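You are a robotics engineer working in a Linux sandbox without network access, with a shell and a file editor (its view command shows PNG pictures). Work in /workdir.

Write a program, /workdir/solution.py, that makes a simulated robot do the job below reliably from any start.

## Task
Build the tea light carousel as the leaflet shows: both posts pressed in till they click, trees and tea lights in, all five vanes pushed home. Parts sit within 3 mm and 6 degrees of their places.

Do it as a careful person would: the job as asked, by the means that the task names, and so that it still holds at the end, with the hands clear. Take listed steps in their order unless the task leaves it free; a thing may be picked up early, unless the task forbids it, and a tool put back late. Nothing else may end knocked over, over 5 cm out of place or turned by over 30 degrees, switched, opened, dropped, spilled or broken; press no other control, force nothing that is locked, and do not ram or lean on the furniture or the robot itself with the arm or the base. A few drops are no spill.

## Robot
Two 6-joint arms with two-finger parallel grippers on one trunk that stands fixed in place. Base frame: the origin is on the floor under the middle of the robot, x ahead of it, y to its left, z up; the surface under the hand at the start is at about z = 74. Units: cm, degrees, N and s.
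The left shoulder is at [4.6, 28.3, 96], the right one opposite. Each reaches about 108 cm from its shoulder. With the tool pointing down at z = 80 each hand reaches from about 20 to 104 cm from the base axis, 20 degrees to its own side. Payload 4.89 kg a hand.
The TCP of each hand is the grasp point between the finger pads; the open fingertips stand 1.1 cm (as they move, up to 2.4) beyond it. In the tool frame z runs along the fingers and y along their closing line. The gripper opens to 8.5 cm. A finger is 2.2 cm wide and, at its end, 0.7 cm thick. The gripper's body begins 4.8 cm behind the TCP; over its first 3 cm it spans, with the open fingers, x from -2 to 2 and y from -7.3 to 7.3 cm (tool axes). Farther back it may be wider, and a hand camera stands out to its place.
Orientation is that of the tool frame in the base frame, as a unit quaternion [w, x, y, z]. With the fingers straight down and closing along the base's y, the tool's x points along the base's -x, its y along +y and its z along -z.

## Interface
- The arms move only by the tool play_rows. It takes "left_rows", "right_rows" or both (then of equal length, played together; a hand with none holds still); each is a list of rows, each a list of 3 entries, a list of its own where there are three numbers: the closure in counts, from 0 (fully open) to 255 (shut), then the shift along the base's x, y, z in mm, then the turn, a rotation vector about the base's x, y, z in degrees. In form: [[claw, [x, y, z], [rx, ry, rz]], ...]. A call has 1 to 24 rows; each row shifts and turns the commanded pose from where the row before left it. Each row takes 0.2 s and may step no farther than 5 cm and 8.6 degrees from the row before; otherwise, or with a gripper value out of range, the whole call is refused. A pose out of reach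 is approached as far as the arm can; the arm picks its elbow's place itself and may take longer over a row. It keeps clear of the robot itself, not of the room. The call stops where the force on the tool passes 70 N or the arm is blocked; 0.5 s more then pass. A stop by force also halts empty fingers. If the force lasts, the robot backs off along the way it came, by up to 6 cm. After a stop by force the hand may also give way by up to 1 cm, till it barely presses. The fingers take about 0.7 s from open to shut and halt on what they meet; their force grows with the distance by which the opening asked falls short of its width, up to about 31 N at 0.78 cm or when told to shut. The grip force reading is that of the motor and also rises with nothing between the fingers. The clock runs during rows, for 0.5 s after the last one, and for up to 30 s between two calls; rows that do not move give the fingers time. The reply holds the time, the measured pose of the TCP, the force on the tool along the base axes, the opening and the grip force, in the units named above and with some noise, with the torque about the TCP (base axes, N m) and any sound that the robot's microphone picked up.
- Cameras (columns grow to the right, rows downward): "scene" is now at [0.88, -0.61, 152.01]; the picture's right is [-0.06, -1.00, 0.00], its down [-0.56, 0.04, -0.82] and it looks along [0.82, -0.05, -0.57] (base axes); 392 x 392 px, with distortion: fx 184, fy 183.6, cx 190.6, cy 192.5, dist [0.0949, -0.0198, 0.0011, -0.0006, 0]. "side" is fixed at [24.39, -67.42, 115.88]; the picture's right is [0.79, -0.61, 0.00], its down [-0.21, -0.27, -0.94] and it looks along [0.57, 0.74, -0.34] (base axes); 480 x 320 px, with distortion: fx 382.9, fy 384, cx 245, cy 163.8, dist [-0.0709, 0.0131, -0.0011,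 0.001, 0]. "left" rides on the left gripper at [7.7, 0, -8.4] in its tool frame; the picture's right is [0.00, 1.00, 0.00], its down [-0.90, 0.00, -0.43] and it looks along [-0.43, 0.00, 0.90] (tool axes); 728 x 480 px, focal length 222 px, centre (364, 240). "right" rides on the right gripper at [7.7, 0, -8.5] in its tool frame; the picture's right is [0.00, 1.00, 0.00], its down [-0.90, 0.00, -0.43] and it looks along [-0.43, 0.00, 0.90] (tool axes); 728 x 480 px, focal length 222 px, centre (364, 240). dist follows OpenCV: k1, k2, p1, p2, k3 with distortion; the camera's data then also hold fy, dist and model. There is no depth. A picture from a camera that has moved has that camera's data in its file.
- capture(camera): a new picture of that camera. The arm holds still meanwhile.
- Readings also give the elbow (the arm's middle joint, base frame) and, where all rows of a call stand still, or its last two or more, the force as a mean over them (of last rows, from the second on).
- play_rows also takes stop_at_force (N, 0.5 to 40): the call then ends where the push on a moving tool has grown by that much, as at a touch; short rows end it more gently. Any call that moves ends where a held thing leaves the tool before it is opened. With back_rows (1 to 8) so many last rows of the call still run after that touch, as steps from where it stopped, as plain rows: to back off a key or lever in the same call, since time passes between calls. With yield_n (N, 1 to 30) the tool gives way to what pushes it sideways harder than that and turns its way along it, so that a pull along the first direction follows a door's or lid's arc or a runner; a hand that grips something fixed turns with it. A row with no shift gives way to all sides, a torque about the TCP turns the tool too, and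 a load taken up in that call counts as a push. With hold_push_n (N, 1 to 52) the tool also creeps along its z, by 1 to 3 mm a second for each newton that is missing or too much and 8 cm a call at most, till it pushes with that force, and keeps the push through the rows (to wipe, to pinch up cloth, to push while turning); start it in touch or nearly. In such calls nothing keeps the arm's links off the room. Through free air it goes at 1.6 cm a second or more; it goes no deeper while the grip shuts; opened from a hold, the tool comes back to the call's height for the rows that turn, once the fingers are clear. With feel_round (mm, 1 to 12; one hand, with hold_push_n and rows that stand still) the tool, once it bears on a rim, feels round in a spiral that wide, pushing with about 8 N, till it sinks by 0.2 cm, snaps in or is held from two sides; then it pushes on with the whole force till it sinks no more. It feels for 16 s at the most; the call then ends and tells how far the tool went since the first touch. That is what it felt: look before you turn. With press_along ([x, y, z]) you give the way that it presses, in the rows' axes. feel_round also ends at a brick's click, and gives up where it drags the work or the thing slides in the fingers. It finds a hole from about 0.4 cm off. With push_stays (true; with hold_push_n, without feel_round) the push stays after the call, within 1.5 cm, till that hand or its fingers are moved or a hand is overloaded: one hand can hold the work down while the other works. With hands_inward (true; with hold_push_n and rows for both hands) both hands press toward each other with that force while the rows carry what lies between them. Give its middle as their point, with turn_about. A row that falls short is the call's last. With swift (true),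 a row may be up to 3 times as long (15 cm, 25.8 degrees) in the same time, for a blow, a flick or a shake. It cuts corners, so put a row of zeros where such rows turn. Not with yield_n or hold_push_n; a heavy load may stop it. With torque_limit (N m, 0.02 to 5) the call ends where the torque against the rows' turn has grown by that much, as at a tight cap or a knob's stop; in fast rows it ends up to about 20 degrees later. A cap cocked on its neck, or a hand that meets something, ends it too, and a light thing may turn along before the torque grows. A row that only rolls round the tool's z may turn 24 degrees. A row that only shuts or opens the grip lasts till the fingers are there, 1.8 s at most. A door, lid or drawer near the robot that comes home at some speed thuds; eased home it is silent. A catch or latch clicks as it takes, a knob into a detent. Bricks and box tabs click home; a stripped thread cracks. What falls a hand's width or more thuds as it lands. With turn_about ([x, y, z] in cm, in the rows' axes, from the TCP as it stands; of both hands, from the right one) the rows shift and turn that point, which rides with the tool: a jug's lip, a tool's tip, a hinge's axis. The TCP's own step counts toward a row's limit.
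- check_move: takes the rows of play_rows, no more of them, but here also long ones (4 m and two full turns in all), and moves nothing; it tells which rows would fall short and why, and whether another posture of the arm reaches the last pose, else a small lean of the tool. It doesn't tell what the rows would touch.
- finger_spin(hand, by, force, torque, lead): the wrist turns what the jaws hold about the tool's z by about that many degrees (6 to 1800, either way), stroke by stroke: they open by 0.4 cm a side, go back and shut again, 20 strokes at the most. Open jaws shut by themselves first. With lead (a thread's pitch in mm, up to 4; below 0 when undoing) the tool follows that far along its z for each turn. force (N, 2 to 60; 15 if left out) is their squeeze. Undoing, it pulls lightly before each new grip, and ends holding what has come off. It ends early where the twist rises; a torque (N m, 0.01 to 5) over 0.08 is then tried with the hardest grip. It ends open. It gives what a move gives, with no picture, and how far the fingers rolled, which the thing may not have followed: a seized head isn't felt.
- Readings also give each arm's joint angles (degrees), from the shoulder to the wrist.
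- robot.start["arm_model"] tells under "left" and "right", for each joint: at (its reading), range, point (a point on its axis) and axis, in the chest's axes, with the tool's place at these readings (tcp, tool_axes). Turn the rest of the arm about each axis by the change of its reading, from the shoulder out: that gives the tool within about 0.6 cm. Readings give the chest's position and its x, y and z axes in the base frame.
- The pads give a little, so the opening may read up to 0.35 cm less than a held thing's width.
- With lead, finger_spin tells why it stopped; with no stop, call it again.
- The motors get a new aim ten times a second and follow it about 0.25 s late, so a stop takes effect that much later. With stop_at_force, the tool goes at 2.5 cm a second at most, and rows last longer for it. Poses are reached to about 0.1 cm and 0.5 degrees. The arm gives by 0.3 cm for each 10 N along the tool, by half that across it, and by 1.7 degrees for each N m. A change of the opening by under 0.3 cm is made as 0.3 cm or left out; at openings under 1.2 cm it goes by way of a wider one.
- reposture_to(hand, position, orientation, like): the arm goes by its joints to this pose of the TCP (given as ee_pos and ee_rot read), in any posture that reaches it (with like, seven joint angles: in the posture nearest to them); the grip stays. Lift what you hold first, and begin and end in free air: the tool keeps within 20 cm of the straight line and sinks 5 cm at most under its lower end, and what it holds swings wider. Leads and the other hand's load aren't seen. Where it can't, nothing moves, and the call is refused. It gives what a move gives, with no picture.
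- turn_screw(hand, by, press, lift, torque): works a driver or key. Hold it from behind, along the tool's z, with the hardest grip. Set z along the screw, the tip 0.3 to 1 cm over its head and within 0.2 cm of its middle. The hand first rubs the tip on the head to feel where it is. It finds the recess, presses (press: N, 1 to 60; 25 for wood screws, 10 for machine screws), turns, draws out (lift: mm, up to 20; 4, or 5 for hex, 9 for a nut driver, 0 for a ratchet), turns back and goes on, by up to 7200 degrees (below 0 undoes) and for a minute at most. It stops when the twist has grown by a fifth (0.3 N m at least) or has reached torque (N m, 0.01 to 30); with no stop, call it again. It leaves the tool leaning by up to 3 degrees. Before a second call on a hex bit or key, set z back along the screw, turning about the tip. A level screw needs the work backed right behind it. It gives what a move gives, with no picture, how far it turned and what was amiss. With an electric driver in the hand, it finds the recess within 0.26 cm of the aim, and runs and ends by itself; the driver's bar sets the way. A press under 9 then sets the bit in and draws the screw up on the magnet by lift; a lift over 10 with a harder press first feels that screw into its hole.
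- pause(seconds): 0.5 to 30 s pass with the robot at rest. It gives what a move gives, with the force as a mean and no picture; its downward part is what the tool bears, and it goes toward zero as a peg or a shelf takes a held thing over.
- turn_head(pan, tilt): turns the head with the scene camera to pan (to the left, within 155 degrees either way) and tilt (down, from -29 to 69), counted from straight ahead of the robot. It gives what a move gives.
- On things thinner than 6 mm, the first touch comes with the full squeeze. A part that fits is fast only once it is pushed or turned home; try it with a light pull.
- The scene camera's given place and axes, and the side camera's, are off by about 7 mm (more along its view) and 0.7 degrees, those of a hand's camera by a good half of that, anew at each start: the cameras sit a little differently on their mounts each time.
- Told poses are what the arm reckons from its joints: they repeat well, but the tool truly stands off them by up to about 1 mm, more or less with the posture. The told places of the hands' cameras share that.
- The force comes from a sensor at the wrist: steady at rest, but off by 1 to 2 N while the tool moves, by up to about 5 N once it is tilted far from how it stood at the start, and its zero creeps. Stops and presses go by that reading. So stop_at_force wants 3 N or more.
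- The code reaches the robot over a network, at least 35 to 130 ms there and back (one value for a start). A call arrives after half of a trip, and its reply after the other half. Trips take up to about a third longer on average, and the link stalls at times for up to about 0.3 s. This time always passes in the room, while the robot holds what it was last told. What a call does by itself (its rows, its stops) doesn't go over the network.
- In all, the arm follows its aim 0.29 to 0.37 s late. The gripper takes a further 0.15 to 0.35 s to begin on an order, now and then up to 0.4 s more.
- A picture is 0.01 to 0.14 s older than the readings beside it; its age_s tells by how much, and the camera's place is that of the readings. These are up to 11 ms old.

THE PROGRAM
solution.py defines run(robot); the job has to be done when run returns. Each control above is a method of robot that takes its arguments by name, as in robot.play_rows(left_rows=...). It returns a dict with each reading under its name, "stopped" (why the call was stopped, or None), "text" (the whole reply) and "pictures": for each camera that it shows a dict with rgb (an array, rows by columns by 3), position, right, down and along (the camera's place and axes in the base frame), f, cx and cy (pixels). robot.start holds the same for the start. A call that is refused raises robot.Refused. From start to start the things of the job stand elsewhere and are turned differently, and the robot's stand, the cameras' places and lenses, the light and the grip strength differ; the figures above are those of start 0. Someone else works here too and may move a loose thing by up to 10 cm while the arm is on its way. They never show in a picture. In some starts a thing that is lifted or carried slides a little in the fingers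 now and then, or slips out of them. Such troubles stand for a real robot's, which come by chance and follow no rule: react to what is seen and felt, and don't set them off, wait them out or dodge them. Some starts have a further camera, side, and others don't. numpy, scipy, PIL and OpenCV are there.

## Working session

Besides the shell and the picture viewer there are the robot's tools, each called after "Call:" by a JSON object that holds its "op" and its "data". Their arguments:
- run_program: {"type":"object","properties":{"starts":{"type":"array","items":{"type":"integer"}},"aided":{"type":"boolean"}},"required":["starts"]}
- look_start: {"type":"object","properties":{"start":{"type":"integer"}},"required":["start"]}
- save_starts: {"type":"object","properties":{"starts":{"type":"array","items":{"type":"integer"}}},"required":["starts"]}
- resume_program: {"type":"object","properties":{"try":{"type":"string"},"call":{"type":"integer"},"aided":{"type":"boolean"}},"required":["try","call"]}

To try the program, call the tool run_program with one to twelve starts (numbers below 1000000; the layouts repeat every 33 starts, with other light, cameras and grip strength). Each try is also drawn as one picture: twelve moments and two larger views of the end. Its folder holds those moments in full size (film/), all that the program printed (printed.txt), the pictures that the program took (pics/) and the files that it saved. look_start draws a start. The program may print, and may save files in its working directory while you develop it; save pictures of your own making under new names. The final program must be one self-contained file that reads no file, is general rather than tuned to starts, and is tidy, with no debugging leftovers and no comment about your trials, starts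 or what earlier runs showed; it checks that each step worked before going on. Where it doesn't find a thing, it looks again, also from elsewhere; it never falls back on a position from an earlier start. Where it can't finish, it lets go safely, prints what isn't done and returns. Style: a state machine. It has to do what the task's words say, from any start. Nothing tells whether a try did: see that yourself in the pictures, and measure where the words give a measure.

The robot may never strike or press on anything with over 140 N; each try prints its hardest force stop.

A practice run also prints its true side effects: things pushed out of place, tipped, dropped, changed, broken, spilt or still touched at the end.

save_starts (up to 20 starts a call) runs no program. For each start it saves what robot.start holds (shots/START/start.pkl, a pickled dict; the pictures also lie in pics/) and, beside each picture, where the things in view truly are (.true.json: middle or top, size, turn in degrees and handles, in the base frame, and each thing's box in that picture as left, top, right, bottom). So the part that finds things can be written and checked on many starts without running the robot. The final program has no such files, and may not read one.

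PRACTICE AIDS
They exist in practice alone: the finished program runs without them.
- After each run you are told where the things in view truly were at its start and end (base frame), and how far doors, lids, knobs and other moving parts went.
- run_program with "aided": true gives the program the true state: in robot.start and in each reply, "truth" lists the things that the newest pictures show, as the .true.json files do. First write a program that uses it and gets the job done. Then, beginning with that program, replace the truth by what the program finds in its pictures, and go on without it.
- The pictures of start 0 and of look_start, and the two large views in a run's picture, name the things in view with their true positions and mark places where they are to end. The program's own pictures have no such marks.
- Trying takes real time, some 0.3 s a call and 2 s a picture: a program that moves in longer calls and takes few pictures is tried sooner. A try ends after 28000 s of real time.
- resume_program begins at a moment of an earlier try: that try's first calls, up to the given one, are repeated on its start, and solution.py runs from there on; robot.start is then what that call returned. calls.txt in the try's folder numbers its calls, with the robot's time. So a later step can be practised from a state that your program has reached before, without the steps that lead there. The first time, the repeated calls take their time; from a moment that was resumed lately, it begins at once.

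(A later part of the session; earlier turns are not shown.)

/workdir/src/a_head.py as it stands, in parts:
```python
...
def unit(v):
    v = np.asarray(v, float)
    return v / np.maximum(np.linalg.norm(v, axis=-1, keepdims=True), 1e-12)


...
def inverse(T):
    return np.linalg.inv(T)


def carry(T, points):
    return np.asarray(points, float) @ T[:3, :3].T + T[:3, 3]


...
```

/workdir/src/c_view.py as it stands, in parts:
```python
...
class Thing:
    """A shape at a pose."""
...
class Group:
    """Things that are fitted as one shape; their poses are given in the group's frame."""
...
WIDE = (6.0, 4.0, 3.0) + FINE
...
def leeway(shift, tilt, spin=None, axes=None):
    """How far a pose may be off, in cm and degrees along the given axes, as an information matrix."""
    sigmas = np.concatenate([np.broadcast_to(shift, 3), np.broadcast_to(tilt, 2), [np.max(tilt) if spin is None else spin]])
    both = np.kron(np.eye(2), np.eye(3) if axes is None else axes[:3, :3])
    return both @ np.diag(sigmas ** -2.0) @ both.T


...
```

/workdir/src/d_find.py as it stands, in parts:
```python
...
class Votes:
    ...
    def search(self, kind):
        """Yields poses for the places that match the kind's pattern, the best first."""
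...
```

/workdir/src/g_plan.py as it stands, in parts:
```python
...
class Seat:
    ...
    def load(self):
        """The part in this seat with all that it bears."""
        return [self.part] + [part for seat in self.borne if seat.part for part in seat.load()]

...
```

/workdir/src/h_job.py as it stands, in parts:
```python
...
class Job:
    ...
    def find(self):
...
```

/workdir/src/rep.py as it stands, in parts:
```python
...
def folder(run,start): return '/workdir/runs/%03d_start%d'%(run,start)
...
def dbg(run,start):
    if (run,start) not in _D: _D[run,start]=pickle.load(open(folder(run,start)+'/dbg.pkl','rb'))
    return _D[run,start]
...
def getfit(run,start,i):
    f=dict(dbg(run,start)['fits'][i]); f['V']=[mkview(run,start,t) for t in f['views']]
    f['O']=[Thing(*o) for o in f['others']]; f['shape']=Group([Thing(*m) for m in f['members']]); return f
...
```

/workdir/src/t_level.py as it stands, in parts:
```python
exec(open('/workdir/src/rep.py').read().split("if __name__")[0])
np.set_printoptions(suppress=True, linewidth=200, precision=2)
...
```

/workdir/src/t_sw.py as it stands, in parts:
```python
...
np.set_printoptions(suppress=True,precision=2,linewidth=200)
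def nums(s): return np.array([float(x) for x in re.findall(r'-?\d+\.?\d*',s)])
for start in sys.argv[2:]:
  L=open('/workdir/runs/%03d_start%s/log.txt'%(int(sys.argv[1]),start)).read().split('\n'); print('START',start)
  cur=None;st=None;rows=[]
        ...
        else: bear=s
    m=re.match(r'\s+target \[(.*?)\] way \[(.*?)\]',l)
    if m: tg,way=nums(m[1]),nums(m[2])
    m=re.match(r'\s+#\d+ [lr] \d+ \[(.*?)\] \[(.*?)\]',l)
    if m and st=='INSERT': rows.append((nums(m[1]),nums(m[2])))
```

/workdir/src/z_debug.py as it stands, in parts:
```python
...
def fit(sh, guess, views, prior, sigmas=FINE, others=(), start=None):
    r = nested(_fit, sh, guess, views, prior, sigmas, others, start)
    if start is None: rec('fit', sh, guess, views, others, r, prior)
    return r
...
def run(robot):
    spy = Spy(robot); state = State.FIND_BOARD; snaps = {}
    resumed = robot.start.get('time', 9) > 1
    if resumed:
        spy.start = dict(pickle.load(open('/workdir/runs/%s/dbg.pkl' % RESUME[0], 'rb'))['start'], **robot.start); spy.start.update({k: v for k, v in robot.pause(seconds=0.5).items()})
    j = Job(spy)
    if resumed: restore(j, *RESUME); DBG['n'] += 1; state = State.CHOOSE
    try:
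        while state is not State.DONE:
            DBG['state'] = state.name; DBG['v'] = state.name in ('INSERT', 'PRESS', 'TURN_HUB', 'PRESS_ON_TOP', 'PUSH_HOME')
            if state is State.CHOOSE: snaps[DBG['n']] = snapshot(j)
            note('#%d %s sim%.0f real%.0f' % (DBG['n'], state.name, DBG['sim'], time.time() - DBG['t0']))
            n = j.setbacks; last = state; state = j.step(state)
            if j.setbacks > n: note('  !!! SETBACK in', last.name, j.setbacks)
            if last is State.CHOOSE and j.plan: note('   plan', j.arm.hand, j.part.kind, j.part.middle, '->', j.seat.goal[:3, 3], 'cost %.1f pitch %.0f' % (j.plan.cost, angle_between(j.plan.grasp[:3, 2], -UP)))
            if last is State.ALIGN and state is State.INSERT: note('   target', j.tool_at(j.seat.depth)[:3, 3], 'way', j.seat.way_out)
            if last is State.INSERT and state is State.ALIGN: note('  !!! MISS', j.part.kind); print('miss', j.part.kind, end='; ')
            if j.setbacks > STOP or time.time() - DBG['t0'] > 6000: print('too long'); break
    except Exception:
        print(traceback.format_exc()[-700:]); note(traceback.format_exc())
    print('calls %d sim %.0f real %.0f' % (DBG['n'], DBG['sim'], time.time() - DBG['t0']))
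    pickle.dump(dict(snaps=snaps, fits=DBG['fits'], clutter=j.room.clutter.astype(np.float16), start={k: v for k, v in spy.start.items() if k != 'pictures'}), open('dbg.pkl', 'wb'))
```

View /workdir/v/o.png

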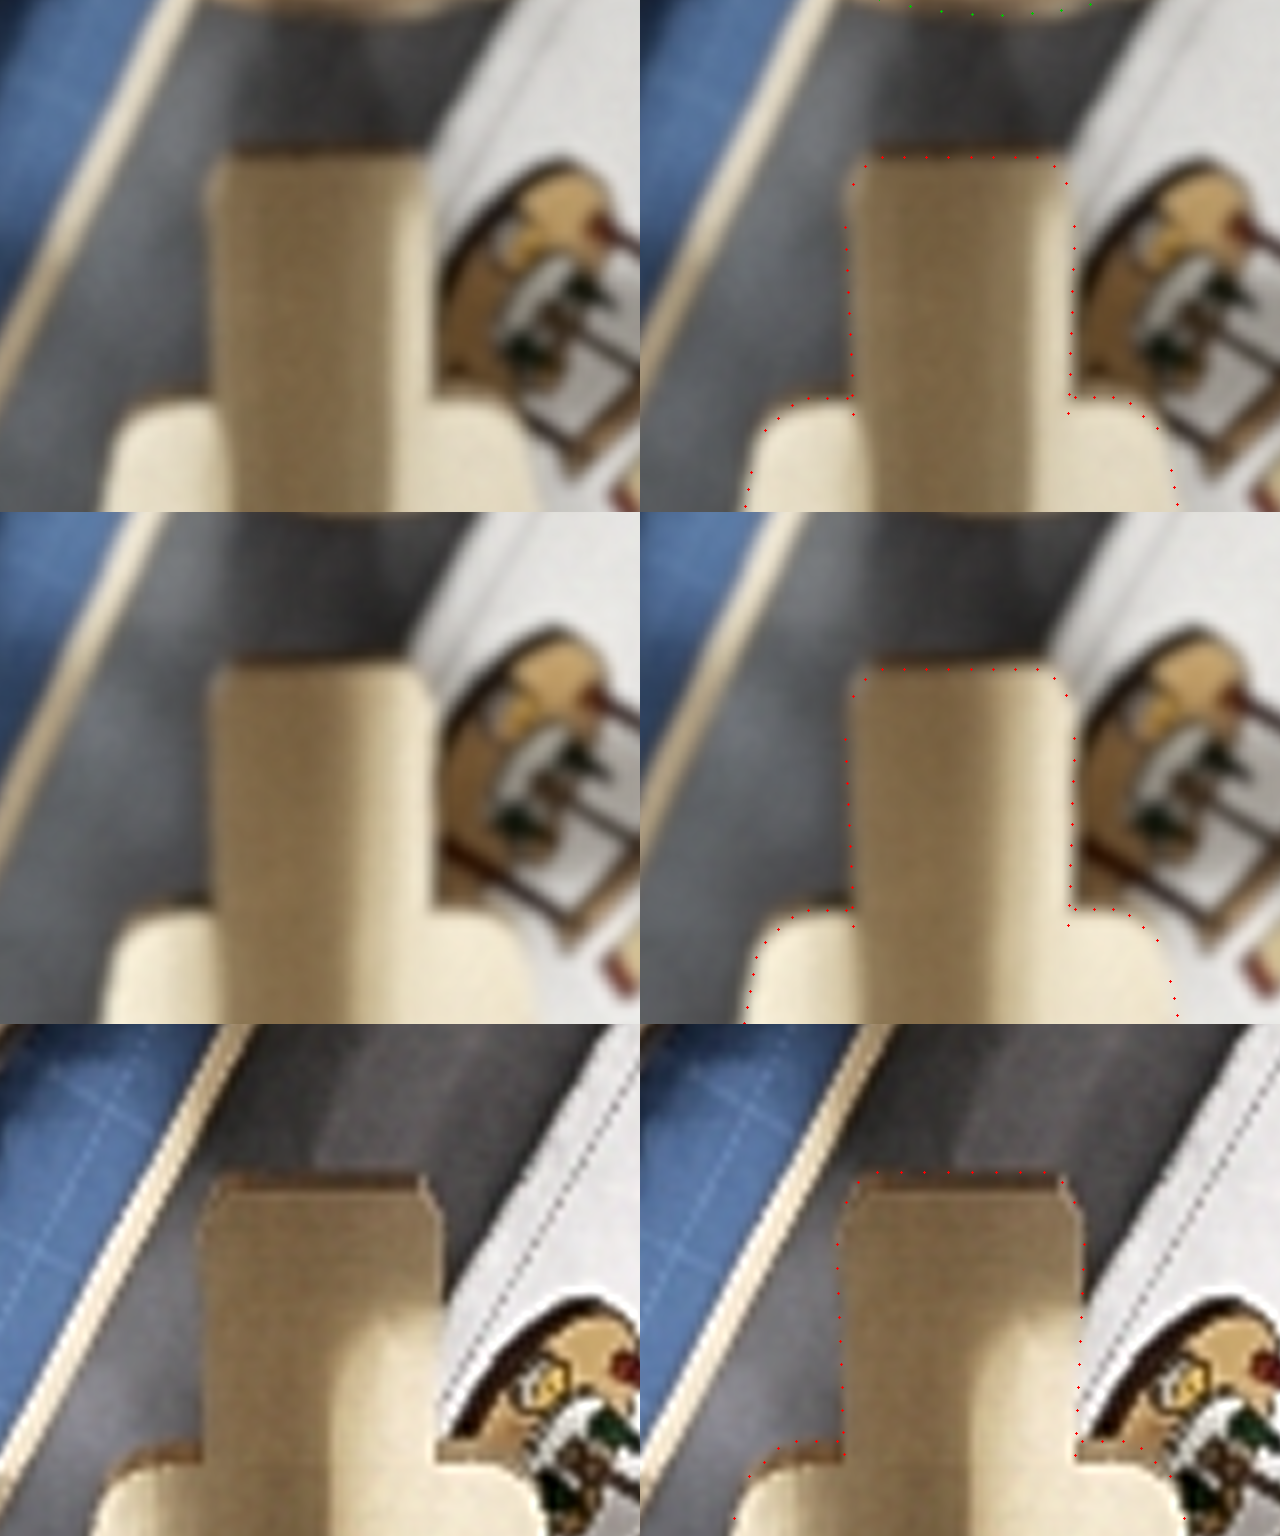

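```bash
cd /workdir/src; cat > t_v4.py <<'E'
exec(open('/workdir/src/rep.py').read())
import re
for run,starts in ((48,(16,17,18,19,20,21)),(47,(7,8,12,13,14,15))):
  for start in starts:
    D=dbg(run,start); F=D['fits']; L=open(folder(run,start)+'/log.txt').read()
    print('S',run,start,'mat',round(D['snaps'][max(D['snaps'])]['room'][0],2))
    for i,f in enumerate(F):
        if f['state']=='PICK' and f['members'][0][0]=='vane' and len(f['views'])==3:
            P=f['pose']@f['members'][0][1]
            tr=min((t for t in f['truth'] if 'vane' in t['name']),key=lambda t:np.linalg.norm(carry(P,(4.1,0,0))-t['centre']))
            g=F[i+1]; T1=g['views'][0][2]; A=g['pose']@g['members'][0][1]
            h=next((h for h in F[i+2:i+8] if h['state']=='ALIGN'),None)
            if h is None: continue
            B=T1@inverse(h['views'][0][2])@h['pose']@h['members'][0][1]
            n=h['views'][0][0]; txt=L[L.index('#%d INSERT'%n):] if '#%d INSERT'%n in L else ''
            txt=txt[:txt.find('TURN_HUB')]; rows=txt.count('\n    #'); 
            t2=min((t for t in g['truth'] if 'vane' in t['name']),key=lambda t:np.linalg.norm(carry(A,(4.1,0,0))-t['centre']))
            pit=lambda T:-np.degrees(np.arcsin(T[2,0]))
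            print('  #%d true z%.1f t%d>%d | pick tip%.2f p%.1f | lift tip%.2f p%.1f | align tip%.2f p%.1f | misses %d rows %d'%(n,tr['centre'][2],tr['tilt'],t2['tilt'],P[2,3]-75.75,pit(P),A[2,3]-78.25,pit(A),B[2,3]-78.25,pit(B),txt.count('MISS'),rows))
E
python3 t_v4.py
```

```text
S 48 16 mat 73.97
  #384 true z75.7 t0>1 | pick tip-0.02 p0.3 | lift tip-0.07 p-0.4 | align tip-0.09 p-0.3 | misses 0 rows 15
  #429 true z75.7 t0>0 | pick tip0.02 p0.3 | lift tip-0.03 p0.3 | align tip-0.01 p0.7 | misses 0 rows 16
  #479 true z75.7 t0>0 | pick tip-0.06 p-0.0 | lift tip-0.07 p0.3 | align tip-0.15 p-0.3 | misses 3 rows 81
  #577 true z75.7 t0>0 | pick tip-0.05 p0.1 | lift tip-0.06 p0.2 | align tip-0.04 p0.7 | misses 0 rows 12
  #623 true z75.7 t0>1 | pick tip-0.05 p0.0 | lift tip-0.01 p0.2 | align tip0.03 p0.6 | misses 0 rows 15
  #669 true z75.0 t0>0 | pick tip-0.80 p-0.0 | lift tip-0.99 p0.4 | align tip-0.96 p0.8 | misses 0 rows 15
S 48 17 mat 73.98
  #414 true z75.7 t0>0 | pick tip-0.11 p-0.3 | lift tip-0.13 p-0.0 | align tip-0.12 p0.0 | misses 0 rows 15
  #460 true z75.7 t0>0 | pick tip-0.04 p0.3 | lift tip-0.07 p0.1 | align tip-0.03 p0.4 | misses 0 rows 16
  #509 true z75.7 t0>1 | pick tip-0.08 p0.0 | lift tip-0.06 p0.3 | align tip-0.02 p0.5 | misses 0 rows 16
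  #558 true z75.7 t0>1 | pick tip-0.07 p-0.0 | lift tip-0.16 p0.0 | align tip-0.14 p0.2 | misses 1 rows 50
  #642 true z75.7 t0>0 | pick tip-0.10 p-0.1 | lift tip-0.17 p0.1 | align tip-0.15 p0.3 | misses 0 rows 15
S 48 18 mat 73.95
  #649 true z75.7 t0>0 | pick tip0.01 p0.2 | lift tip-0.05 p0.1 | align tip-0.07 p0.1 | misses 0 rows 16
  #697 true z75.7 t0>1 | pick tip-0.02 p-0.1 | lift tip0.03 p0.4 | align tip0.04 p0.5 | misses 0 rows 17
  #745 true z75.7 t0>1 | pick tip-0.02 p-0.0 | lift tip-0.05 p0.3 | align tip-0.01 p0.7 | misses 0 rows 16
  #793 true z75.7 t0>0 | pick tip-0.01 p0.0 | lift tip0.03 p0.3 | align tip0.06 p0.7 | misses 0 rows 15
  #840 true z75.7 t0>0 | pick tip-0.03 p-0.0 | lift tip-0.03 p0.1 | align tip-0.02 p0.3 | misses 0 rows 14
S 48 19 mat 73.91
  #379 true z75.7 t0>0 | pick tip0.02 p0.4 | lift tip0.10 p0.4 | align tip0.06 p0.7 | misses 0 rows 16
  #425 true z75.7 t0>0 | pick tip0.10 p0.5 | lift tip0.11 p0.6 | align tip0.16 p1.4 | misses 0 rows 23
  #477 true z75.7 t0>1 | pick tip0.10 p0.5 | lift tip0.16 p1.1 | align tip0.29 p2.6 | misses 5 rows 148
  #573 true z75.7 t0>0 | pick tip0.01 p0.1 | lift tip0.08 p0.7 | align tip0.16 p1.9 | misses 2 rows 81
  #647 true z75.0 t0>0 | pick tip-0.77 p0.1 | lift tip-0.93 p0.6 | align tip-0.95 p1.1 | misses 0 rows 37
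S 48 20 mat 73.91
  #415 true z75.7 t0>0 | pick tip0.01 p0.0 | lift tip0.05 p0.1 | align tip0.02 p0.3 | misses 0 rows 15
  #462 true z75.7 t0>1 | pick tip0.00 p0.0 | lift tip-0.00 p0.2 | align tip0.05 p0.8 | misses 0 rows 22
  #513 true z75.7 t0>0 | pick tip0.02 p0.1 | lift tip0.03 p0.4 | align tip0.07 p0.9 | misses 0 rows 13
  #557 true z75.7 t0>0 | pick tip0.01 p0.1 | lift tip-0.03 p0.3 | align tip-0.01 p0.6 | misses 0 rows 14
  #602 true z75.7 t0>0 | pick tip-0.08 p-0.3 | lift tip-0.00 p0.1 | align tip0.02 p0.4 | misses 0 rows 13
S 48 21 mat 73.96
  #492 true z75.7 t0>0 | pick tip0.00 p-0.2 | lift tip0.06 p0.3 | align tip0.06 p0.6 | misses 0 rows 14
  #535 true z75.7 t0>1 | pick tip-0.04 p-0.4 | lift tip0.07 p0.2 | align tip0.12 p0.9 | misses 0 rows 16
  #582 true z75.7 t0>0 | pick tip0.01 p-0.2 | lift tip0.07 p0.5 | align tip0.10 p0.8 | misses 0 rows 15
  #628 true z75.7 t0>0 | pick tip0.02 p-0.2 | lift tip0.11 p0.6 | align tip0.23 p1.9 | misses 3 rows 84
  #723 true z75.0 t0>0 | pick tip-0.66 p0.3 | lift tip-0.73 p0.8 | align tip-0.67 p1.7 | misses 0 rows 18
  #773 true z75.7 t0>0 | pick tip0.04 p0.1 | lift tip0.11 p0.7 | align tip0.13 p1.0 | misses 0 rows 20
S 47 7 mat 73.94
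  #399 true z75.7 t0>0 | pick tip-0.03 p0.0 | lift tip0.08 p0.4 | align tip0.09 p1.0 | misses 1 rows 22
  #454 true z75.7 t0>1 | pick tip-0.02 p0.2 | lift tip0.01 p0.2 | align tip0.07 p0.9 | misses 0 rows 17
  #503 true z75.7 t0>0 | pick tip-0.04 p0.0 | lift tip0.11 p0.7 | align tip0.14 p1.0 | misses 0 rows 16
  #552 true z75.7 t0>1 | pick tip-0.04 p0.0 | lift tip0.03 p0.8 | align tip0.03 p0.9 | misses 0 rows 15
  #599 true z75.7 t0>1 | pick tip-0.05 p-0.1 | lift tip-0.01 p0.4 | align tip-0.00 p0.5 | misses 7 rows 55
S 47 8 mat 73.92
  #386 true z75.7 t0>0 | pick tip-0.00 p0.3 | lift tip-0.07 p0.1 | align tip-0.07 p0.3 | misses 0 rows 15
  #433 true z75.7 t0>1 | pick tip-0.01 p0.3 | lift tip-0.13 p-0.2 | align tip-0.10 p-0.1 | misses 0 rows 14
  #477 true z75.7 t0>1 | pick tip-0.01 p0.3 | lift tip-0.01 p0.1 | align tip0.04 p0.5 | misses 0 rows 16
  #524 true z75.7 t0>1 | pick tip-0.09 p-0.3 | lift tip-0.09 p0.0 | align tip-0.04 p0.4 | misses 0 rows 13
  #568 true z75.7 t0>0 | pick tip-0.02 p0.1 | lift tip-0.02 p0.2 | align tip0.00 p0.5 | misses 0 rows 13
S 47 12 mat 73.96
  #416 true z75.7 t0>1 | pick tip-0.04 p0.1 | lift tip-0.05 p0.4 | align tip-0.02 p0.7 | misses 0 rows 14
  #459 true z75.7 t0>0 | pick tip-0.01 p-0.0 | lift tip0.01 p0.2 | align tip0.02 p0.6 | misses 0 rows 16
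  #507 true z75.7 t0>1 | pick tip-0.04 p-0.0 | lift tip-0.02 p0.3 | align tip0.01 p0.7 | misses 0 rows 15
  #553 true z75.7 t0>1 | pick tip-0.02 p0.2 | lift tip-0.03 p0.1 | align tip0.09 p1.5 | misses 1 rows 20
  #607 true z75.7 t0>0 | pick tip-0.05 p0.2 | lift tip-0.06 p0.3 | align tip0.05 p1.5 | misses 1 rows 20
S 47 13 mat 73.93
  #511 true z75.7 t0>1 | pick tip-0.01 p0.3 | lift tip0.07 p0.5 | align tip0.08 p0.9 | misses 0 rows 15
  #558 true z75.7 t0>1 | pick tip-0.03 p-0.0 | lift tip-0.02 p0.3 | align tip0.07 p1.3 | misses 1 rows 21
  #611 true z75.7 t0>0 | pick tip-0.06 p-0.1 | lift tip0.00 p0.6 | align tip0.05 p1.1 | misses 4 rows 37
  #686 true z75.7 t0>0 | pick tip-0.09 p-0.0 | lift tip-0.08 p0.2 | align tip-0.05 p0.7 | misses 11 rows 71
  #810 true z75.7 t0>0 | pick tip0.00 p0.5 | lift tip-0.01 p0.6 | align tip0.01 p1.0 | misses 0 rows 16
S 47 14 mat 73.98
  #419 true z75.7 t0>0 | pick tip0.00 p0.1 | lift tip0.00 p0.2 | align tip0.02 p0.5 | misses 0 rows 15
  #466 true z75.7 t0>0 | pick tip0.03 p0.2 | lift tip0.06 p0.4 | align tip-0.11 p0.3 | misses 3 rows 39
  #542 true z75.7 t0>1 | pick tip0.01 p0.1 | lift tip-0.04 p-0.1 | align tip0.02 p0.8 | misses 0 rows 16
  #589 true z75.7 t0>0 | pick tip0.00 p0.1 | lift tip0.01 p0.2 | align tip0.02 p0.4 | misses 17 rows 124
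  #749 true z75.7 t0>0 | pick tip-0.01 p0.0 | lift tip-0.01 p0.3 | align tip-0.07 p-0.3 | misses 1 rows 19
  #800 true z75.0 t0>0 | pick tip-0.73 p-0.0 | lift tip-0.87 p-0.1 | align tip-0.83 p0.4 | misses 0 rows 13
S 47 15 mat 73.94
  #539 true z75.7 t0>0 | pick tip-0.06 p0.1 | lift tip-0.09 p0.1 | align tip-0.08 p0.3 | misses 1 rows 24
  #595 true z75.7 t0>0 | pick tip-0.03 p0.4 | lift tip-0.05 p0.3 | align tip-0.03 p0.5 | misses 0 rows 14
  #644 true z75.7 t0>0 | pick tip-0.08 p0.2 | lift tip-0.07 p0.3 | align tip-0.04 p0.7 | misses 0 rows 16
  #693 true z75.7 t0>0 | pick tip-0.10 p0.1 | lift tip-0.10 p0.2 | align tip-0.07 p0.5 | misses 0 rows 15
  #740 true z75.7 t0>1 | pick tip-0.03 p0.4 | lift tip-0.06 p0.6 | align tip-0.05 p0.7 | misses 0 rows 14
```

```bash
cd /workdir/src; python3 t_ins.py 48 21 light | sed 's/  */ /g; s/\[ /[/g' | cut -c1-200; python3 t_ins.py 48 18 spindle | sed 's/  */ /g; s/\[ /[/g' | cut -c1-200;  python3 t_ins.py 48 17 spindle | sed 's/  */ /g; s/\[ /[/g' | cut -c1-200; grep -n 'CERTAIN =\|RECOGNISED =\|CERTAIN,\|HOVER =\|SLACK =\|APPROACH =' *.py | grep -v '^[tx]'
```

```text
PLAN left
 #173 s0.78 e[-0.02 0.1 0.29] t1.2/1 | s0.87 e[0.01 0.03 -0.09] t0.0/0 | depth -0.22 off z0.00 s-0.03 [0.11 -0.03 0. ] F[-0.6 -0.2 1.3] -> ALIGN
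 #178 s0.78 e[-0.01 0.07 0.3 ] t0.3/2 | s0.87 e[0.02 0. -0.08] t0.0/0 | depth -0.30 off z0.00 s0.05 [0.32 0.05 0. ] F[0. 0.1 1.8] -> ALIGN
 #183 s0.78 e[0.02 0.03 0.29] t0.2/2 | s0.85 e[0.01 0.02 -0.09] t0.0/0 | depth 0.18 off z0.00 s0.03 [0.02 0.03 0. ] F[-0.2 -0.5 2.2] -> RELEASE
PLAN right
 #214 s0.81 e[0.16 0.02 0.31] t1.9/0 | | depth 0.08 off z0.00 s0.05 [0.03 0.05 0. ] F[0. -0.6 1.7] -> ALIGN
 #222 s0.81 e[0.19 -0.01 0.29] t0.4/2 | | depth 0.07 off z0.00 s0.00 [0.17 0. 0. ] F[0.1 -0.1 1.8] -> ALIGN
 #230 s0.81 e[0.25 0.01 0.27] t0.3/2 | | depth -0.28 off z0.00 s0.04 [-0.02 0.04 0. ] F[1.2 -0.1 1.6] -> ALIGN
 #235 s0.81 e[0.24 0.02 0.37] t0.2/2 | | depth -0.02 off z0.00 s-0.01 [0.26 -0.01 0. ] F[-3. -0.5 1.4] -> ALIGN
 #242 s0.81 e[0.29 -0.04 0.34] t0.1/2 | | depth 0.06 off z0.00 s0.11 [0.14 0.11 0. ] F[0.4 -0.1 1.8] -> ALIGN
 #250 s0.81 e[0.34 -0.03 0.3 ] t0.1/2 | | depth 0.09 off z0.00 s-0.10 [0.12 -0.1 0. ] F[0.2 -0.2 1.9] -> ALIGN
 #258 s0.82 e[0.34 -0.08 0.32] t0.2/2 | | depth -0.28 off z0.00 s-0.03 [-0.25 -0.03 0. ] F[0.6 -0.1 2.2] -> ALIGN
 #263 s0.82 e[0.37 -0.02 0.32] t1.1/0 | | depth -0.28 off z0.00 s0.07 [0. 0.07 0. ] F[0.4 -0.3 2.5] -> ALIGN
 #268 s0.82 e[0.37 -0.03 0.33] t1.2/0 | | depth -0.32 off z0.00 s-0.06 [0.04 -0.06 0. ] F[0. 0. 0.] -> ALIGN
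 #273 s0.78 e[0.38 0.03 0.27] t0.7/1 | | depth -0.18 off z0.00 s0.11 [0.25 0.11 0. ] F[0.8 -0.6 1.7] -> ALIGN
 #278 s0.75 e[0.39 0.02 0.32] t0.2/1 | | depth -0.21 off z0.00 s-0.12 [0.26 -0.12 0. ] F[0.8 0.4 1.4] -> ALIGN
 #283 s0.77 e[0.4 -0.01 0.28] t0.2/1 | | depth -0.31 off z0.00 s0.10 [-0.16 0.1 0. ] F[0. 0. 0.] -> ALIGN
 #288 s0.76 e[0.41 0.01 0.29] t0.2/1 | | depth -0.28 off z0.00 s-0.16 [-0.19 -0.16 0. ] F[0. 0. 0.] -> ALIGN
 #293 s0.76 e[0.43 -0.05 0.26] t0.3/1 | | depth 0.09 off z0.00 s-0.01 [0.44 -0.01 0. ] F[0.1 -0.2 2. ] -> ALIGN
 #301 s0.76 e[0.5 -0.08 0.29] t0.2/1 | | depth -0.29 off z0.00 s-0.04 [-0.34 -0.04 0. ] F[0. 0. 0.] -> ALIGN
 #306 s0.76 e[0.52 -0.03 0.3 ] t0.4/1 | | depth 0.12 off z0.00 s0.11 [0.37 0.11 0. ] F[0. 0.1 2. ] -> RELEASE
PLAN left
 #336 s0.84 e[-0.21 0.03 -0.14] t0.2/1 | s0.78 e[-0.02 -0.05 -0.12] t0.2/0 | depth -0.02 off z0.00 s-0.05 [-0.02 -0.05 0. ] F[0.2 0.6 -0.3] -> ALIGN
 #342 s0.83 e[-0.19 0.05 -0.18] t0.7/1 | s0.78 e[-0.01 -0.04 -0.12] t0.1/0 | depth -0.03 off z0.00 s-0.04 [0.12 -0.04 0. ] F[0.5 -0.4 1. ] -> ALIGN
 #348 s0.82 e[-0.26 0.03 -0.15] t0.6/2 | s0.78 e[-0.02 -0.04 -0.12] t0.1/0 | depth -0.00 off z0.00 s0.07 [-0.14 0.07 0. ] F[-0.1 -0.3 1.7] -> ALIGN
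 #354 s0.82 e[-0.25 0.05 -0.18] t0.1/2 | s0.78 e[-0.01 -0.04 -0.12] t0.1/0 | depth -0.02 off z0.00 s-0.12 [0.25 -0.12 0. ] F[-0. 0.2 0.9] -> ALIGN
 #360 s0.83 e[-0.32 0.08 -0.19] t0.3/2 | s0.78 e[-0.01 -0.06 -0.12] t0.1/0 | depth -0.01 off z0.00 s0.08 [0.15 0.08 0. ] F[0.2 -0.2 2. ] -> ALIGN
 #366 s0.82 e[-0.3 0.12 -0.11] t0.6/2 | s0.77 e[-0.01 -0.03 -0.12] t0.1/0 | depth -0.02 off z0.00 s-0.12 [0.01 -0.12 0. ] F[0.1 1. 0.8] -> ALIGN
 #372 s0.81 e[-0.4 0.14 -0.21] t0.4/3 | s0.78 e[-0.02 -0.03 -0.12] t0.1/0 | depth -0.00 off z0.00 s0.13 [-0.21 0.13 0. ] F[0.2 -0.4 0.9] -> ALIGN
 #378 s0.81 e[-0.41 0.06 -0.19] t0.4/3 | s0.78 e[0.01 -0.05 -0.12] t0.1/0 | depth -0.00 off z0.00 s0.13 [0.06 0.13 0. ] F[0. 0. 1.] -> ALIGN
 #384 s0.79 e[-0.5 0.18 -0.16] t0.6/4 | s0.78 e[-0.01 -0.03 -0.12] t0.1/0 | depth -0.00 off z0.00 s-0.11 [-0.17 -0.11 0. ] F[-0.3 0. 1.4] -> ALIGN
 #390 s0.80 e[-0.44 0.16 -0.22] t0.3/4 | s0.78 e[-0.01 -0.03 -0.12] t0.1/0 | depth 0.01 off z0.00 s0.06 [0.24 0.06 0. ] F[-0. 0.3 1.1] -> ALIGN
 #396 s0.78 e[-0.57 0.18 -0.18] t0.5/4 | s0.78 e[-0.04 -0.05 -0.12] t0.1/0 | depth -0.00 off z0.00 s-0.20 [0.17 -0.2 0. ] F[-0.4 0.2 1.9] -> ALIGN
 #402 s0.79 e[-0.51 0.17 -0.15] t0.3/5 | s0.78 e[0. -0.04 -0.12] t0.1/0 | depth 0.02 off z0.00 s0.18 [-0.08 0.18 0. ] F[-0. -0.4 0.7] -> ALIGN
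 #408 s0.77 e[-0.63 0.23 -0.21] t0.4/5 | s0.78 e[-0.01 -0.06 -0.12] t0.1/0 | depth 0.01 off z0.00 s-0.09 [-0.26 -0.09 0. ] F[0.3 0.9 0.6] -> ALIGN
 #414 s0.76 e[-0.64 0.23 -0.17] t0.8/5 | s0.77 e[-0.01 -0.03 -0.12] t0.1/0 | depth 10.17 off z0.00 s-0.21 [0.58 -0.21 0. ] F[3.5 -0.5 0.9] -> RELEASE
PLAN left
PLAN right
PLAN left
PLAN left
 #569 s0.84 e[0.03 -0.12 -0.13] t0.0/0 | s0.80 e[-0.05 -0.08 -0.1 ] t0.0/0 | depth 0.01 off z0.00 s0.00 [0.3 0. 0. ] F[-0. 0.6 0.3] -> ALIGN
 #575 s0.84 e[0.02 -0.11 -0.16] t0.1/0 | s0.80 e[-0.04 -0.08 -0.1 ] t0.1/0 | depth -0.00 off z0.00 s0.00 [0.4 0. 0. ] F[-0. -0.1 1. ] -> ALIGN
 #581 s0.84 e[0.04 -0.09 -0.18] t0.2/0 | s0.80 e[-0.04 -0.08 -0.1 ] t0.1/0 | depth 10.22 off z0.00 s0.01 [0.21 0.01 0. ] F[0.7 0.4 1.6] -> RELEASE
PLAN left
 #314 s0.86 e[0.03 0.1 -0.02] t1.2/1 | s0.73 e[0.06 0.07 -0.03] t0.2/0 | depth 8.66 off z0.00 s0.00 [0.09 0. 0. ] F[-0.3 -0.3 1.5] -> ALIGN
 #323 s0.85 e[-0.02 0.16 -0.01] t1.7/3 | s0.75 e[0. 0.16 -0.03] t0.0/0 | depth 8.69 off z0.00 s-0.10 [0.15 -0.1 0. ] F[-0.4 -0.1 0.7] -> ALIGN
 #332 s0.84 e[-0.02 0.15 -0.06] t1.0/2 | s0.72 e[0.04 0.13 -0.03] t0.2/0 | depth 8.69 off z0.00 s-0.01 [-0.01 -0.01 0. ] F[0.3 0. 0.7] -> ALIGN
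 #341 s0.85 e[-0.02 0.15 -0.06] t0.4/2 | s0.74 e[0.02 0.15 -0.03] t0.1/0 | depth -0.02 off z0.00 s-0.16 [0.35 -0.16 0. ] F[-0.1 -0.3 1. ] -> ALIGN
 #347 s0.86 e[-0.06 0.13 -0.09] t0.1/1 | s0.74 e[0.01 0.14 -0.03] t0.1/0 | depth 8.72 off z0.00 s0.03 [0.15 0.03 0. ] F[-0.5 -0.7 0.6] -> ALIGN
 #356 s0.85 e[0.02 0.13 -0.1 ] t0.5/2 | s0.75 e[0.03 0.17 -0.04] t0.1/0 | depth 10.20 off z0.00 s-0.16 [0.03 -0.16 0. ] F[-1.2 -0.3 0.8] -> RELEASE
d_find.py:124:RECOGNISED, CERTAIN = 0.45, 0.62
g_plan.py:5:SLACK = 1.1                # how much wider than the part the fingers open
g_plan.py:6:APPROACH = 4.0             # the last stretch to a part, along the fingers
g_plan.py:7:HOVER = 1.0                # how far before its seat a part is lined up
```

```bash
cd /workdir/src; ls ../runs | grep -E '^04[4-8]' | tr '\n' ' '; cat > t_h.py <<'E'
exec(open('/workdir/src/rep.py').read())
import re,collections
def nums(s): return np.array([float(x) for x in re.findall(r'-?\d+\.?\d*',s)])
R=collections.defaultdict(list)
for d in sorted(glob.glob('/workdir/runs/04[4578]_start*')):
    run,start=int(d.split('/')[-1][:3]),int(d.split('start')[-1])
    try: D=dbg(run,start)
    except Exception: continue
    F=D['fits']; L=open(d+'/log.txt').read()
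    anchor=None
    for i,f in enumerate(F):
        if f['state']=='PICK' and f['tag']=='fit' and len(f['views'])==1 and not np.allclose(f['members'][0][1],np.eye(4)):
            anchor=(f['members'][0][0],f['members'][0][1]); continue
        if f['state']=='ALIGN' and f['tag']=='fit' and anchor and f['members'][0][0]==anchor[0]:
            n=f['views'][0][0]; key='#%d INSERT'%n
            if key not in L: continue
            k=L.index(key); m=re.search(r'\n#\d+ (\w+)',L[k:]); txt=L[k:k+m.start()]
            if m[1] not in('RELEASE','PRESS','TURN_HUB'): continue
            tl=L[:k].rstrip().split('\n')[-1]; mm=re.match(r'\s+target \[(.*?)\] way \[(.*?)\]',tl)
            if not mm: continue
            tg,way=nums(mm[1]),nums(mm[2])
            if 'SLIP' in L[L.rindex(' plan ',0,k):k] or 'SETBACK' in L[L.rindex(' plan ',0,k):k]: continue
            P=np.array([nums(x) for x in re.findall(r'#\d+ [lr] \d+ \[(.*?)\]',txt)])
            if not len(P): continue
            dep=-(P-tg)@way; kind=anchor[0]
            if kind=='vane' and len(P)>17: continue
            nud=(P-tg)[dep>min(0.5,dep.max()-0.01)].mean(0); nud-=way*(nud@way)
            g=getfit(run,start,i); v=g['V'][0]; pads=f['guess']; U=f['pose']@f['members'][0][1]
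            fwd=unit(np.cross(pads[:3,1],way)); 
            if kind!='vane' and fwd@pads[:3,0]<0: fwd=-fwd
            if kind=='vane' and fwd[2]<0: fwd=-fwd
            sh=Group([Thing(kind,anchor[1])]); H=[pads@anchor[1]]
            for pr in (leeway((0.08,0.02,0.08),(0.3,1.0),0.3,pads),leeway((0.08,0.02,0.02),(0.3,0.3),0.3,pads),leeway((0.03,0.02,0.03),(0.3,0.2),0.3,pads)):
                H.append(fit(sh,pads,[v],pr,WIDE[2:],g['O'])[0]@anchor[1])
            R[kind].append([run,start,L[L.rindex(' plan ',0,k):k].count('MISS'),nud@fwd]+[((h-U)[:3,3]+nud)@fwd for h in H])
pickle.dump(dict(R),open('/tmp/h.pkl','wb'))
for k,r in R.items():
    r=np.array(r); print(k,len(r),'used rigid fit tight tighter: mean',r[:,3:].mean(0).round(3),'sd',r[:,3:].std(0).round(3),'max',np.abs(r[:,3:]).max(0).round(2))
    m=r[:,2]>0
    if m.any(): print('     missed',m.sum(),'mean',r[m,3:].mean(0).round(3),'rms',np.sqrt((r[m,3:]**2).mean(0)).round(3))
E
time python3 t_h.py
```

```text
044_start0 044_start1 044_start22 044_start23 044_start5 044_start9 045_start1 045_start10 045_start11 045_start22 045_start7 045_start8 046_start11 047_start12 047_start13 047_start14 047_start15 047_start7 047_start8 048_start16 048_start17 048_start18 048_start19 048_start20 048_start21 turntable 21 used rigid fit tight tighter: mean [-0.059  0.054 -0.047 -0.028 -0.01 ] sd [0.039 0.05  0.039 0.053 0.051] max [0.14 0.16 0.14 0.16 0.13]
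     missed 3 mean [-0.132  0.028 -0.114 -0.091 -0.062] rms [0.133 0.071 0.117 0.106 0.085]
tree 49 used rigid fit tight tighter: mean [-0.08   0.034 -0.033 -0.008  0.013] sd [0.119 0.093 0.088 0.097 0.088] max [0.35 0.32 0.19 0.26 0.27]
     missed 14 mean [-0.156  0.033 -0.073 -0.034 -0.003] rms [0.2   0.073 0.1   0.071 0.06 ]
light 38 used rigid fit tight tighter: mean [-0.044 -0.003  0.    -0.024 -0.01 ] sd [0.069 0.191 0.213 0.238 0.192] max [0.37 1.11 1.27 1.36 1.12]
     missed 3 mean [-0.195  0.318  0.36   0.321  0.304] rms [0.239 0.647 0.738 0.8   0.652]
post 41 used rigid fit tight tighter: mean [-0.027  0.012 -0.027 -0.021 -0.014] sd [0.06  0.073 0.058 0.047 0.047] max [0.15 0.21 0.14 0.12 0.12]
     missed 6 mean [-0.019 -0.05  -0.022 -0.054 -0.051] rms [0.11  0.081 0.108 0.07  0.064]
bridge 19 used rigid fit tight tighter: mean [-0.061  0.015 -0.058 -0.054 -0.046] sd [0.049 0.047 0.048 0.051 0.051] max [0.18 0.09 0.18 0.17 0.16]
     missed 2 mean [-0.159 -0.053 -0.155 -0.151 -0.151] rms [0.16  0.053 0.157 0.153 0.152]
spindle 18 used rigid fit tight tighter: mean [-0.032 -0.033 -0.08  -0.076 -0.046] sd [0.079 0.234 0.139 0.195 0.226] max [0.21 0.86 0.51 0.75 0.84]
     missed 4 mean [-0.042 -0.266 -0.225 -0.276 -0.281] rms [0.144 0.478 0.316 0.43  0.464]
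hub 19 used rigid fit tight tighter: mean [-0.076  0.024 -0.057 -0.023 -0.012] sd [0.073 0.06  0.067 0.068 0.063] max [0.27 0.12 0.23 0.19 0.17]
     missed 4 mean [-0.15  -0.035 -0.112 -0.087 -0.072] rms [0.168 0.062 0.131 0.106 0.092]
vane 87 used rigid fit tight tighter: mean [0.122 0.069 0.103 0.077 0.058] sd [0.072 0.11  0.081 0.104 0.101] max [0.39 0.59 0.43 0.56 0.56]
     missed 15 mean [0.23  0.172 0.2   0.176 0.155] rms [0.241 0.252 0.228 0.245 0.23 ]
real	0m57.293s
user	0m56.307s
sys	0m0.698s
```

```bash
cd /workdir/src; python3 -c "
import pickle,numpy as np
np.set_printoptions(suppress=True,precision=2)
R=pickle.load(open('/tmp/h.pkl','rb'))
for k,r in R.items():
    for x in r:
        if abs(x[-1])>0.17 or (k=='vane' and x[2]>0): print(k,np.array(x))
"; sed -n 1,125p g_plan.py
```

```text
tree [44.    1.    0.    0.04  0.32  0.13  0.24  0.27]
light [44.    9.    6.   -0.03  1.11  1.27  1.36  1.12]
spindle [45.    1.    1.    0.14 -0.12 -0.28 -0.24 -0.2 ]
spindle [45.   11.    0.    0.03  0.2   0.02  0.08  0.2 ]
spindle [47.    8.    2.    0.04  0.24  0.11  0.18  0.2 ]
spindle [48.   17.    5.   -0.14 -0.86 -0.51 -0.75 -0.84]
spindle [48.   18.    2.   -0.21 -0.32 -0.22 -0.28 -0.29]
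hub [48.   19.    1.   -0.27 -0.12 -0.23 -0.19 -0.17]
vane [44.   23.    3.    0.24  0.07  0.17  0.08  0.05]
vane [44.    5.    7.    0.13  0.01  0.07  0.02 -0.01]
vane [45.   10.    9.    0.25  0.23  0.24  0.24  0.22]
vane [45.   10.    1.    0.24  0.23  0.23  0.24  0.22]
vane [45.   10.    1.    0.36  0.59  0.43  0.56  0.56]
vane [47.   12.    1.    0.23  0.1   0.16  0.1   0.08]
vane [47.   12.    1.    0.22  0.02  0.13  0.03  0.  ]
vane [47.   13.    1.    0.14 -0.05  0.07 -0.02 -0.05]
vane [47.   13.    4.    0.39  0.12  0.31  0.15  0.14]
vane [47.   13.   11.    0.23  0.01  0.07  0.03  0.04]
vane [47.   14.    3.    0.24  0.55  0.39  0.52  0.45]
vane [47.   14.    1.    0.28  0.35  0.29  0.34  0.33]
vane [47.   15.    1.    0.18  0.14  0.18  0.15  0.14]
vane [47.   15.    0.    0.2   0.18  0.21  0.19  0.18]
vane [47.    7.    1.    0.13  0.08  0.1   0.09  0.06]
vane [47.    7.    7.    0.2   0.11  0.13  0.11  0.1 ]


# --------------------------------------------------------------------------- grasps and seats

SLACK = 1.1                # how much wider than the part the fingers open
APPROACH = 4.0             # the last stretch to a part, along the fingers
HOVER = 1.0                # how far before its seat a part is lined up
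CUP_SQUEEZE = 0.38         # a tea light's thin cup gets only this much, for about 8 N
SIDE_PLAY = {"light": 0.2, "hub": 0.4, "vane": 0.3}


def from_above(pitch, low):
    """A grip on an upright part with the pads' lowest corner at height low, just before the axis."""
    before = np.interp(pitch, [0, 20, 45], [PAD_HALF, 0.4, 0.3])
    return from_aside(pitch, low, 2 * PAD_HALF * np.cos(np.radians(pitch)) - before, abs(pitch - 25) / 40)


def from_aside(pitch, low, beyond, cost):
    """A grip with the pads' lowest corner at height low and their other corner that far beyond the axis."""
    c, s = np.cos(np.radians(pitch)), np.sin(np.radians(pitch))
    return pitch, (beyond - PAD_HALF * c, 0, low + PAD_HALF * s), cost


def by_edges(pitch, depth, cost):
    """A grip on a vane's straight edges with the pads' lowest corner that far below its middle plane."""
    return pitch, (5.9, 0, PAD_HALF * abs(np.sin(np.radians(pitch))) - depth), cost


class Hold:
    """The grips that suit a kind of part, as tool poses (grip, side, 4, 4) in its frame.

    A grip is given as the tool's pitch, the place of the fingertips and a cost.
    """

    def __init__(self, kind, width, sides, grips):
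        self.width, self.spins = width, np.array([yawed(360 / sides * side) for side in range(sides)])
        self.closed = width - CUP_SQUEEZE if kind == "light" else 0.0
        self.least = max(width - 0.55, self.closed + 0.1)
        balls = gripper_balls(width + SLACK)
        poses, costs = [], []
        for pitch, tip, cost in grips:
            for roll in (0, 180):
                R = tool_turn(0, pitch, roll)
                pose = frame(R, np.array(tip) - fingertip(width) * R[:, 2])
                if np.min(SHAPES[kind].distance(carry(pose, balls[:, :3])) - balls[:, 3]) > 0.2:
                    poses.append(pose)
                    costs.append(cost + roll / 180 * (5.0 if kind == "vane" else 0.7))
        self.poses, self.costs = self.spins @ np.array(poses)[:, None], np.array(costs)[:, None]


HOLDS = {kind: Hold(kind, *rest) for kind, *rest in [
    ("turntable", 2.15, 30, [from_above(pitch, DISC + 0.25) for pitch in (0, 15, 30, 45)]),
    ("tree", 2.2, 30, [from_above(pitch, TREE_PEG + 0.18) for pitch in (0, 15, 30, 45)]
     + [from_aside(pitch, low, beyond, 1.5 + 6 * (0.95 - beyond))
        for pitch, low in ((54, 0.42), (60, 0.46), (66, 0.5)) for beyond in (0.71, 0.79, 0.87, 0.95)]
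     + [from_aside(pitch, 0.1, beyond, 3 * (0.75 - beyond)) for pitch in (75, 87, 99, 111) for beyond in (0.45, 0.75)]),
    ("light", 3.8, 30, [from_above(pitch, 0.6) for pitch in (0, 15, 30, 45)]),
    ("post", 1.4, 30, [from_aside(pitch, low, beyond, abs(pitch - 45) / 30 + 1.5 * (1.5 - beyond))
                       for pitch in (30, 45, 60, 75, 90) for low in (6.5, 9.0) for beyond in (1.5, 0.65)]),
    ("bridge", 2.6, 2, [from_above(pitch, 0.15) for pitch in (0, 10, 20, 30, 40)]),
    ("spindle", 1.0, 30, [from_aside(pitch, 11.2, beyond, abs(pitch - 55) / 30 + 1.5 * (1.4 - beyond))
                          for pitch in (30, 42, 55, 68, 85) for beyond in (1.4, 0.44)]),
    ("hub", 5.2, 30, [from_above(pitch, 0.3) for pitch in (0, 15, 30, 45)]),
    ("vane", 3.6, 1, [by_edges(pitch, 0.55 + abs(pitch) / 150, abs(pitch - 6) / 12) for pitch in (-12, 0, 6, 12, 18, 24)]
     + [by_edges(0, 0.3, 2.0), by_edges(0, 0.12, 4.0)])]}


def kept_off(kind, grasps):
    """By how much the fingertips, landing on the turntable, keep a tree from going all the way in."""
    tips = grasps[..., 2, 3] + fingertip(HOLDS[kind].width) * grasps[..., 2, 2] - PAD_HALF * np.abs(grasps[..., 2, 0])
    return np.maximum(TREE_PEG - tips, 0) * (kind == "tree")


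def backed(tool, by):
    """Tool poses drawn back along the fingers."""
    return tool @ frame(None, (0, 0, -by))


def strain(arm, tools, width, skip, give=0.0):
    """How tight the worst of a series (step, ..., 4, 4) of tool poses is in reach and room; infinite where it fails."""
    cost = np.full(tools.shape[1:-2], np.inf)
    within = arm.kinematics.solve(tools)[1].min(0) > 0.3 - give
    if within.any():
        _, reach, gaps = arm.judge(tools[:, within], width, skip)
        tight = 3 * np.exp(-reach / 2) + np.exp(-gaps / 0.4).sum(0)
        cost[within] = np.where(gaps.min(0) > -0.05 - give, tight, np.inf).max(0)
    return cost


def delivery_strain(arm, part, grasps, seat, give=0.0):
    """The strain of taking a part to its seat with these grasps, letting go and drawing back."""
    width, short = HOLDS[part.kind].width, kept_off(part.kind, grasps) * (seat.depth > 0)
    grasps = shifted(grasps, (short + 0.1 * (short > 0))[..., None] * UP)
    tools = np.array([stop @ grasps for stop in seat.stops()])
    leaving = np.array([backed(tools[-1], by) for by in (0, APPROACH / 2, APPROACH)])
    cost = np.maximum(strain(arm, tools, width, [part], give), strain(arm, leaving, width + SLACK, [part], give))
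    return np.where(short < 0.4 + give / 2, cost, np.inf)


class Plan:
    """The best grasp by which an arm can take a part to a seat or, without one, just hold it."""

    def __init__(self, arm, part, seat=None):
        self.arm, self.part, self.seat, self.cost = arm, part, seat, np.inf
        hold = HOLDS[part.kind]
        ends = [part.pose] + [part.pose @ END_FOR_END] * (part.kind == "spindle" and part.tilt > 45)
        takings = [hold.costs + strain(arm, np.array([backed(pose @ hold.poses, by) for by in (0, APPROACH / 2, APPROACH)]),
                                       hold.width + SLACK, [part]) for pose in ends]
        if np.isinf(takings).all():
            return
        delivery = delivery_strain(arm, part, hold.poses, seat) if seat else np.zeros(hold.poses.shape[:2])
        last_roll = arm.kinematics.solve((seat.goal if seat else part.pose) @ hold.poses)[0][..., 5]
        for pose, taking in zip(ends, takings):
            first_roll = arm.kinematics.solve(pose @ hold.poses)[0][..., 5]
            for spin in range(0, len(hold.spins), len(hold.spins) // seat.symmetry) if seat else [0]:
                costs = taking + np.roll(delivery, -spin, 1) + np.abs(first_roll - np.roll(last_roll, -spin, 1)) / 200
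                if costs.min() < self.cost:
                    self.cost, self.pose = costs.min(), pose
                    self.grasp = hold.poses[np.unravel_index(costs.argmin(), costs.shape)]


def cheapest(plans):
    """The best of some plans, or None if none of them works."""
    best = min(plans, key=lambda plan: plan.cost, default=None)
    return best if best and np.isfinite(best.cost) else None
```

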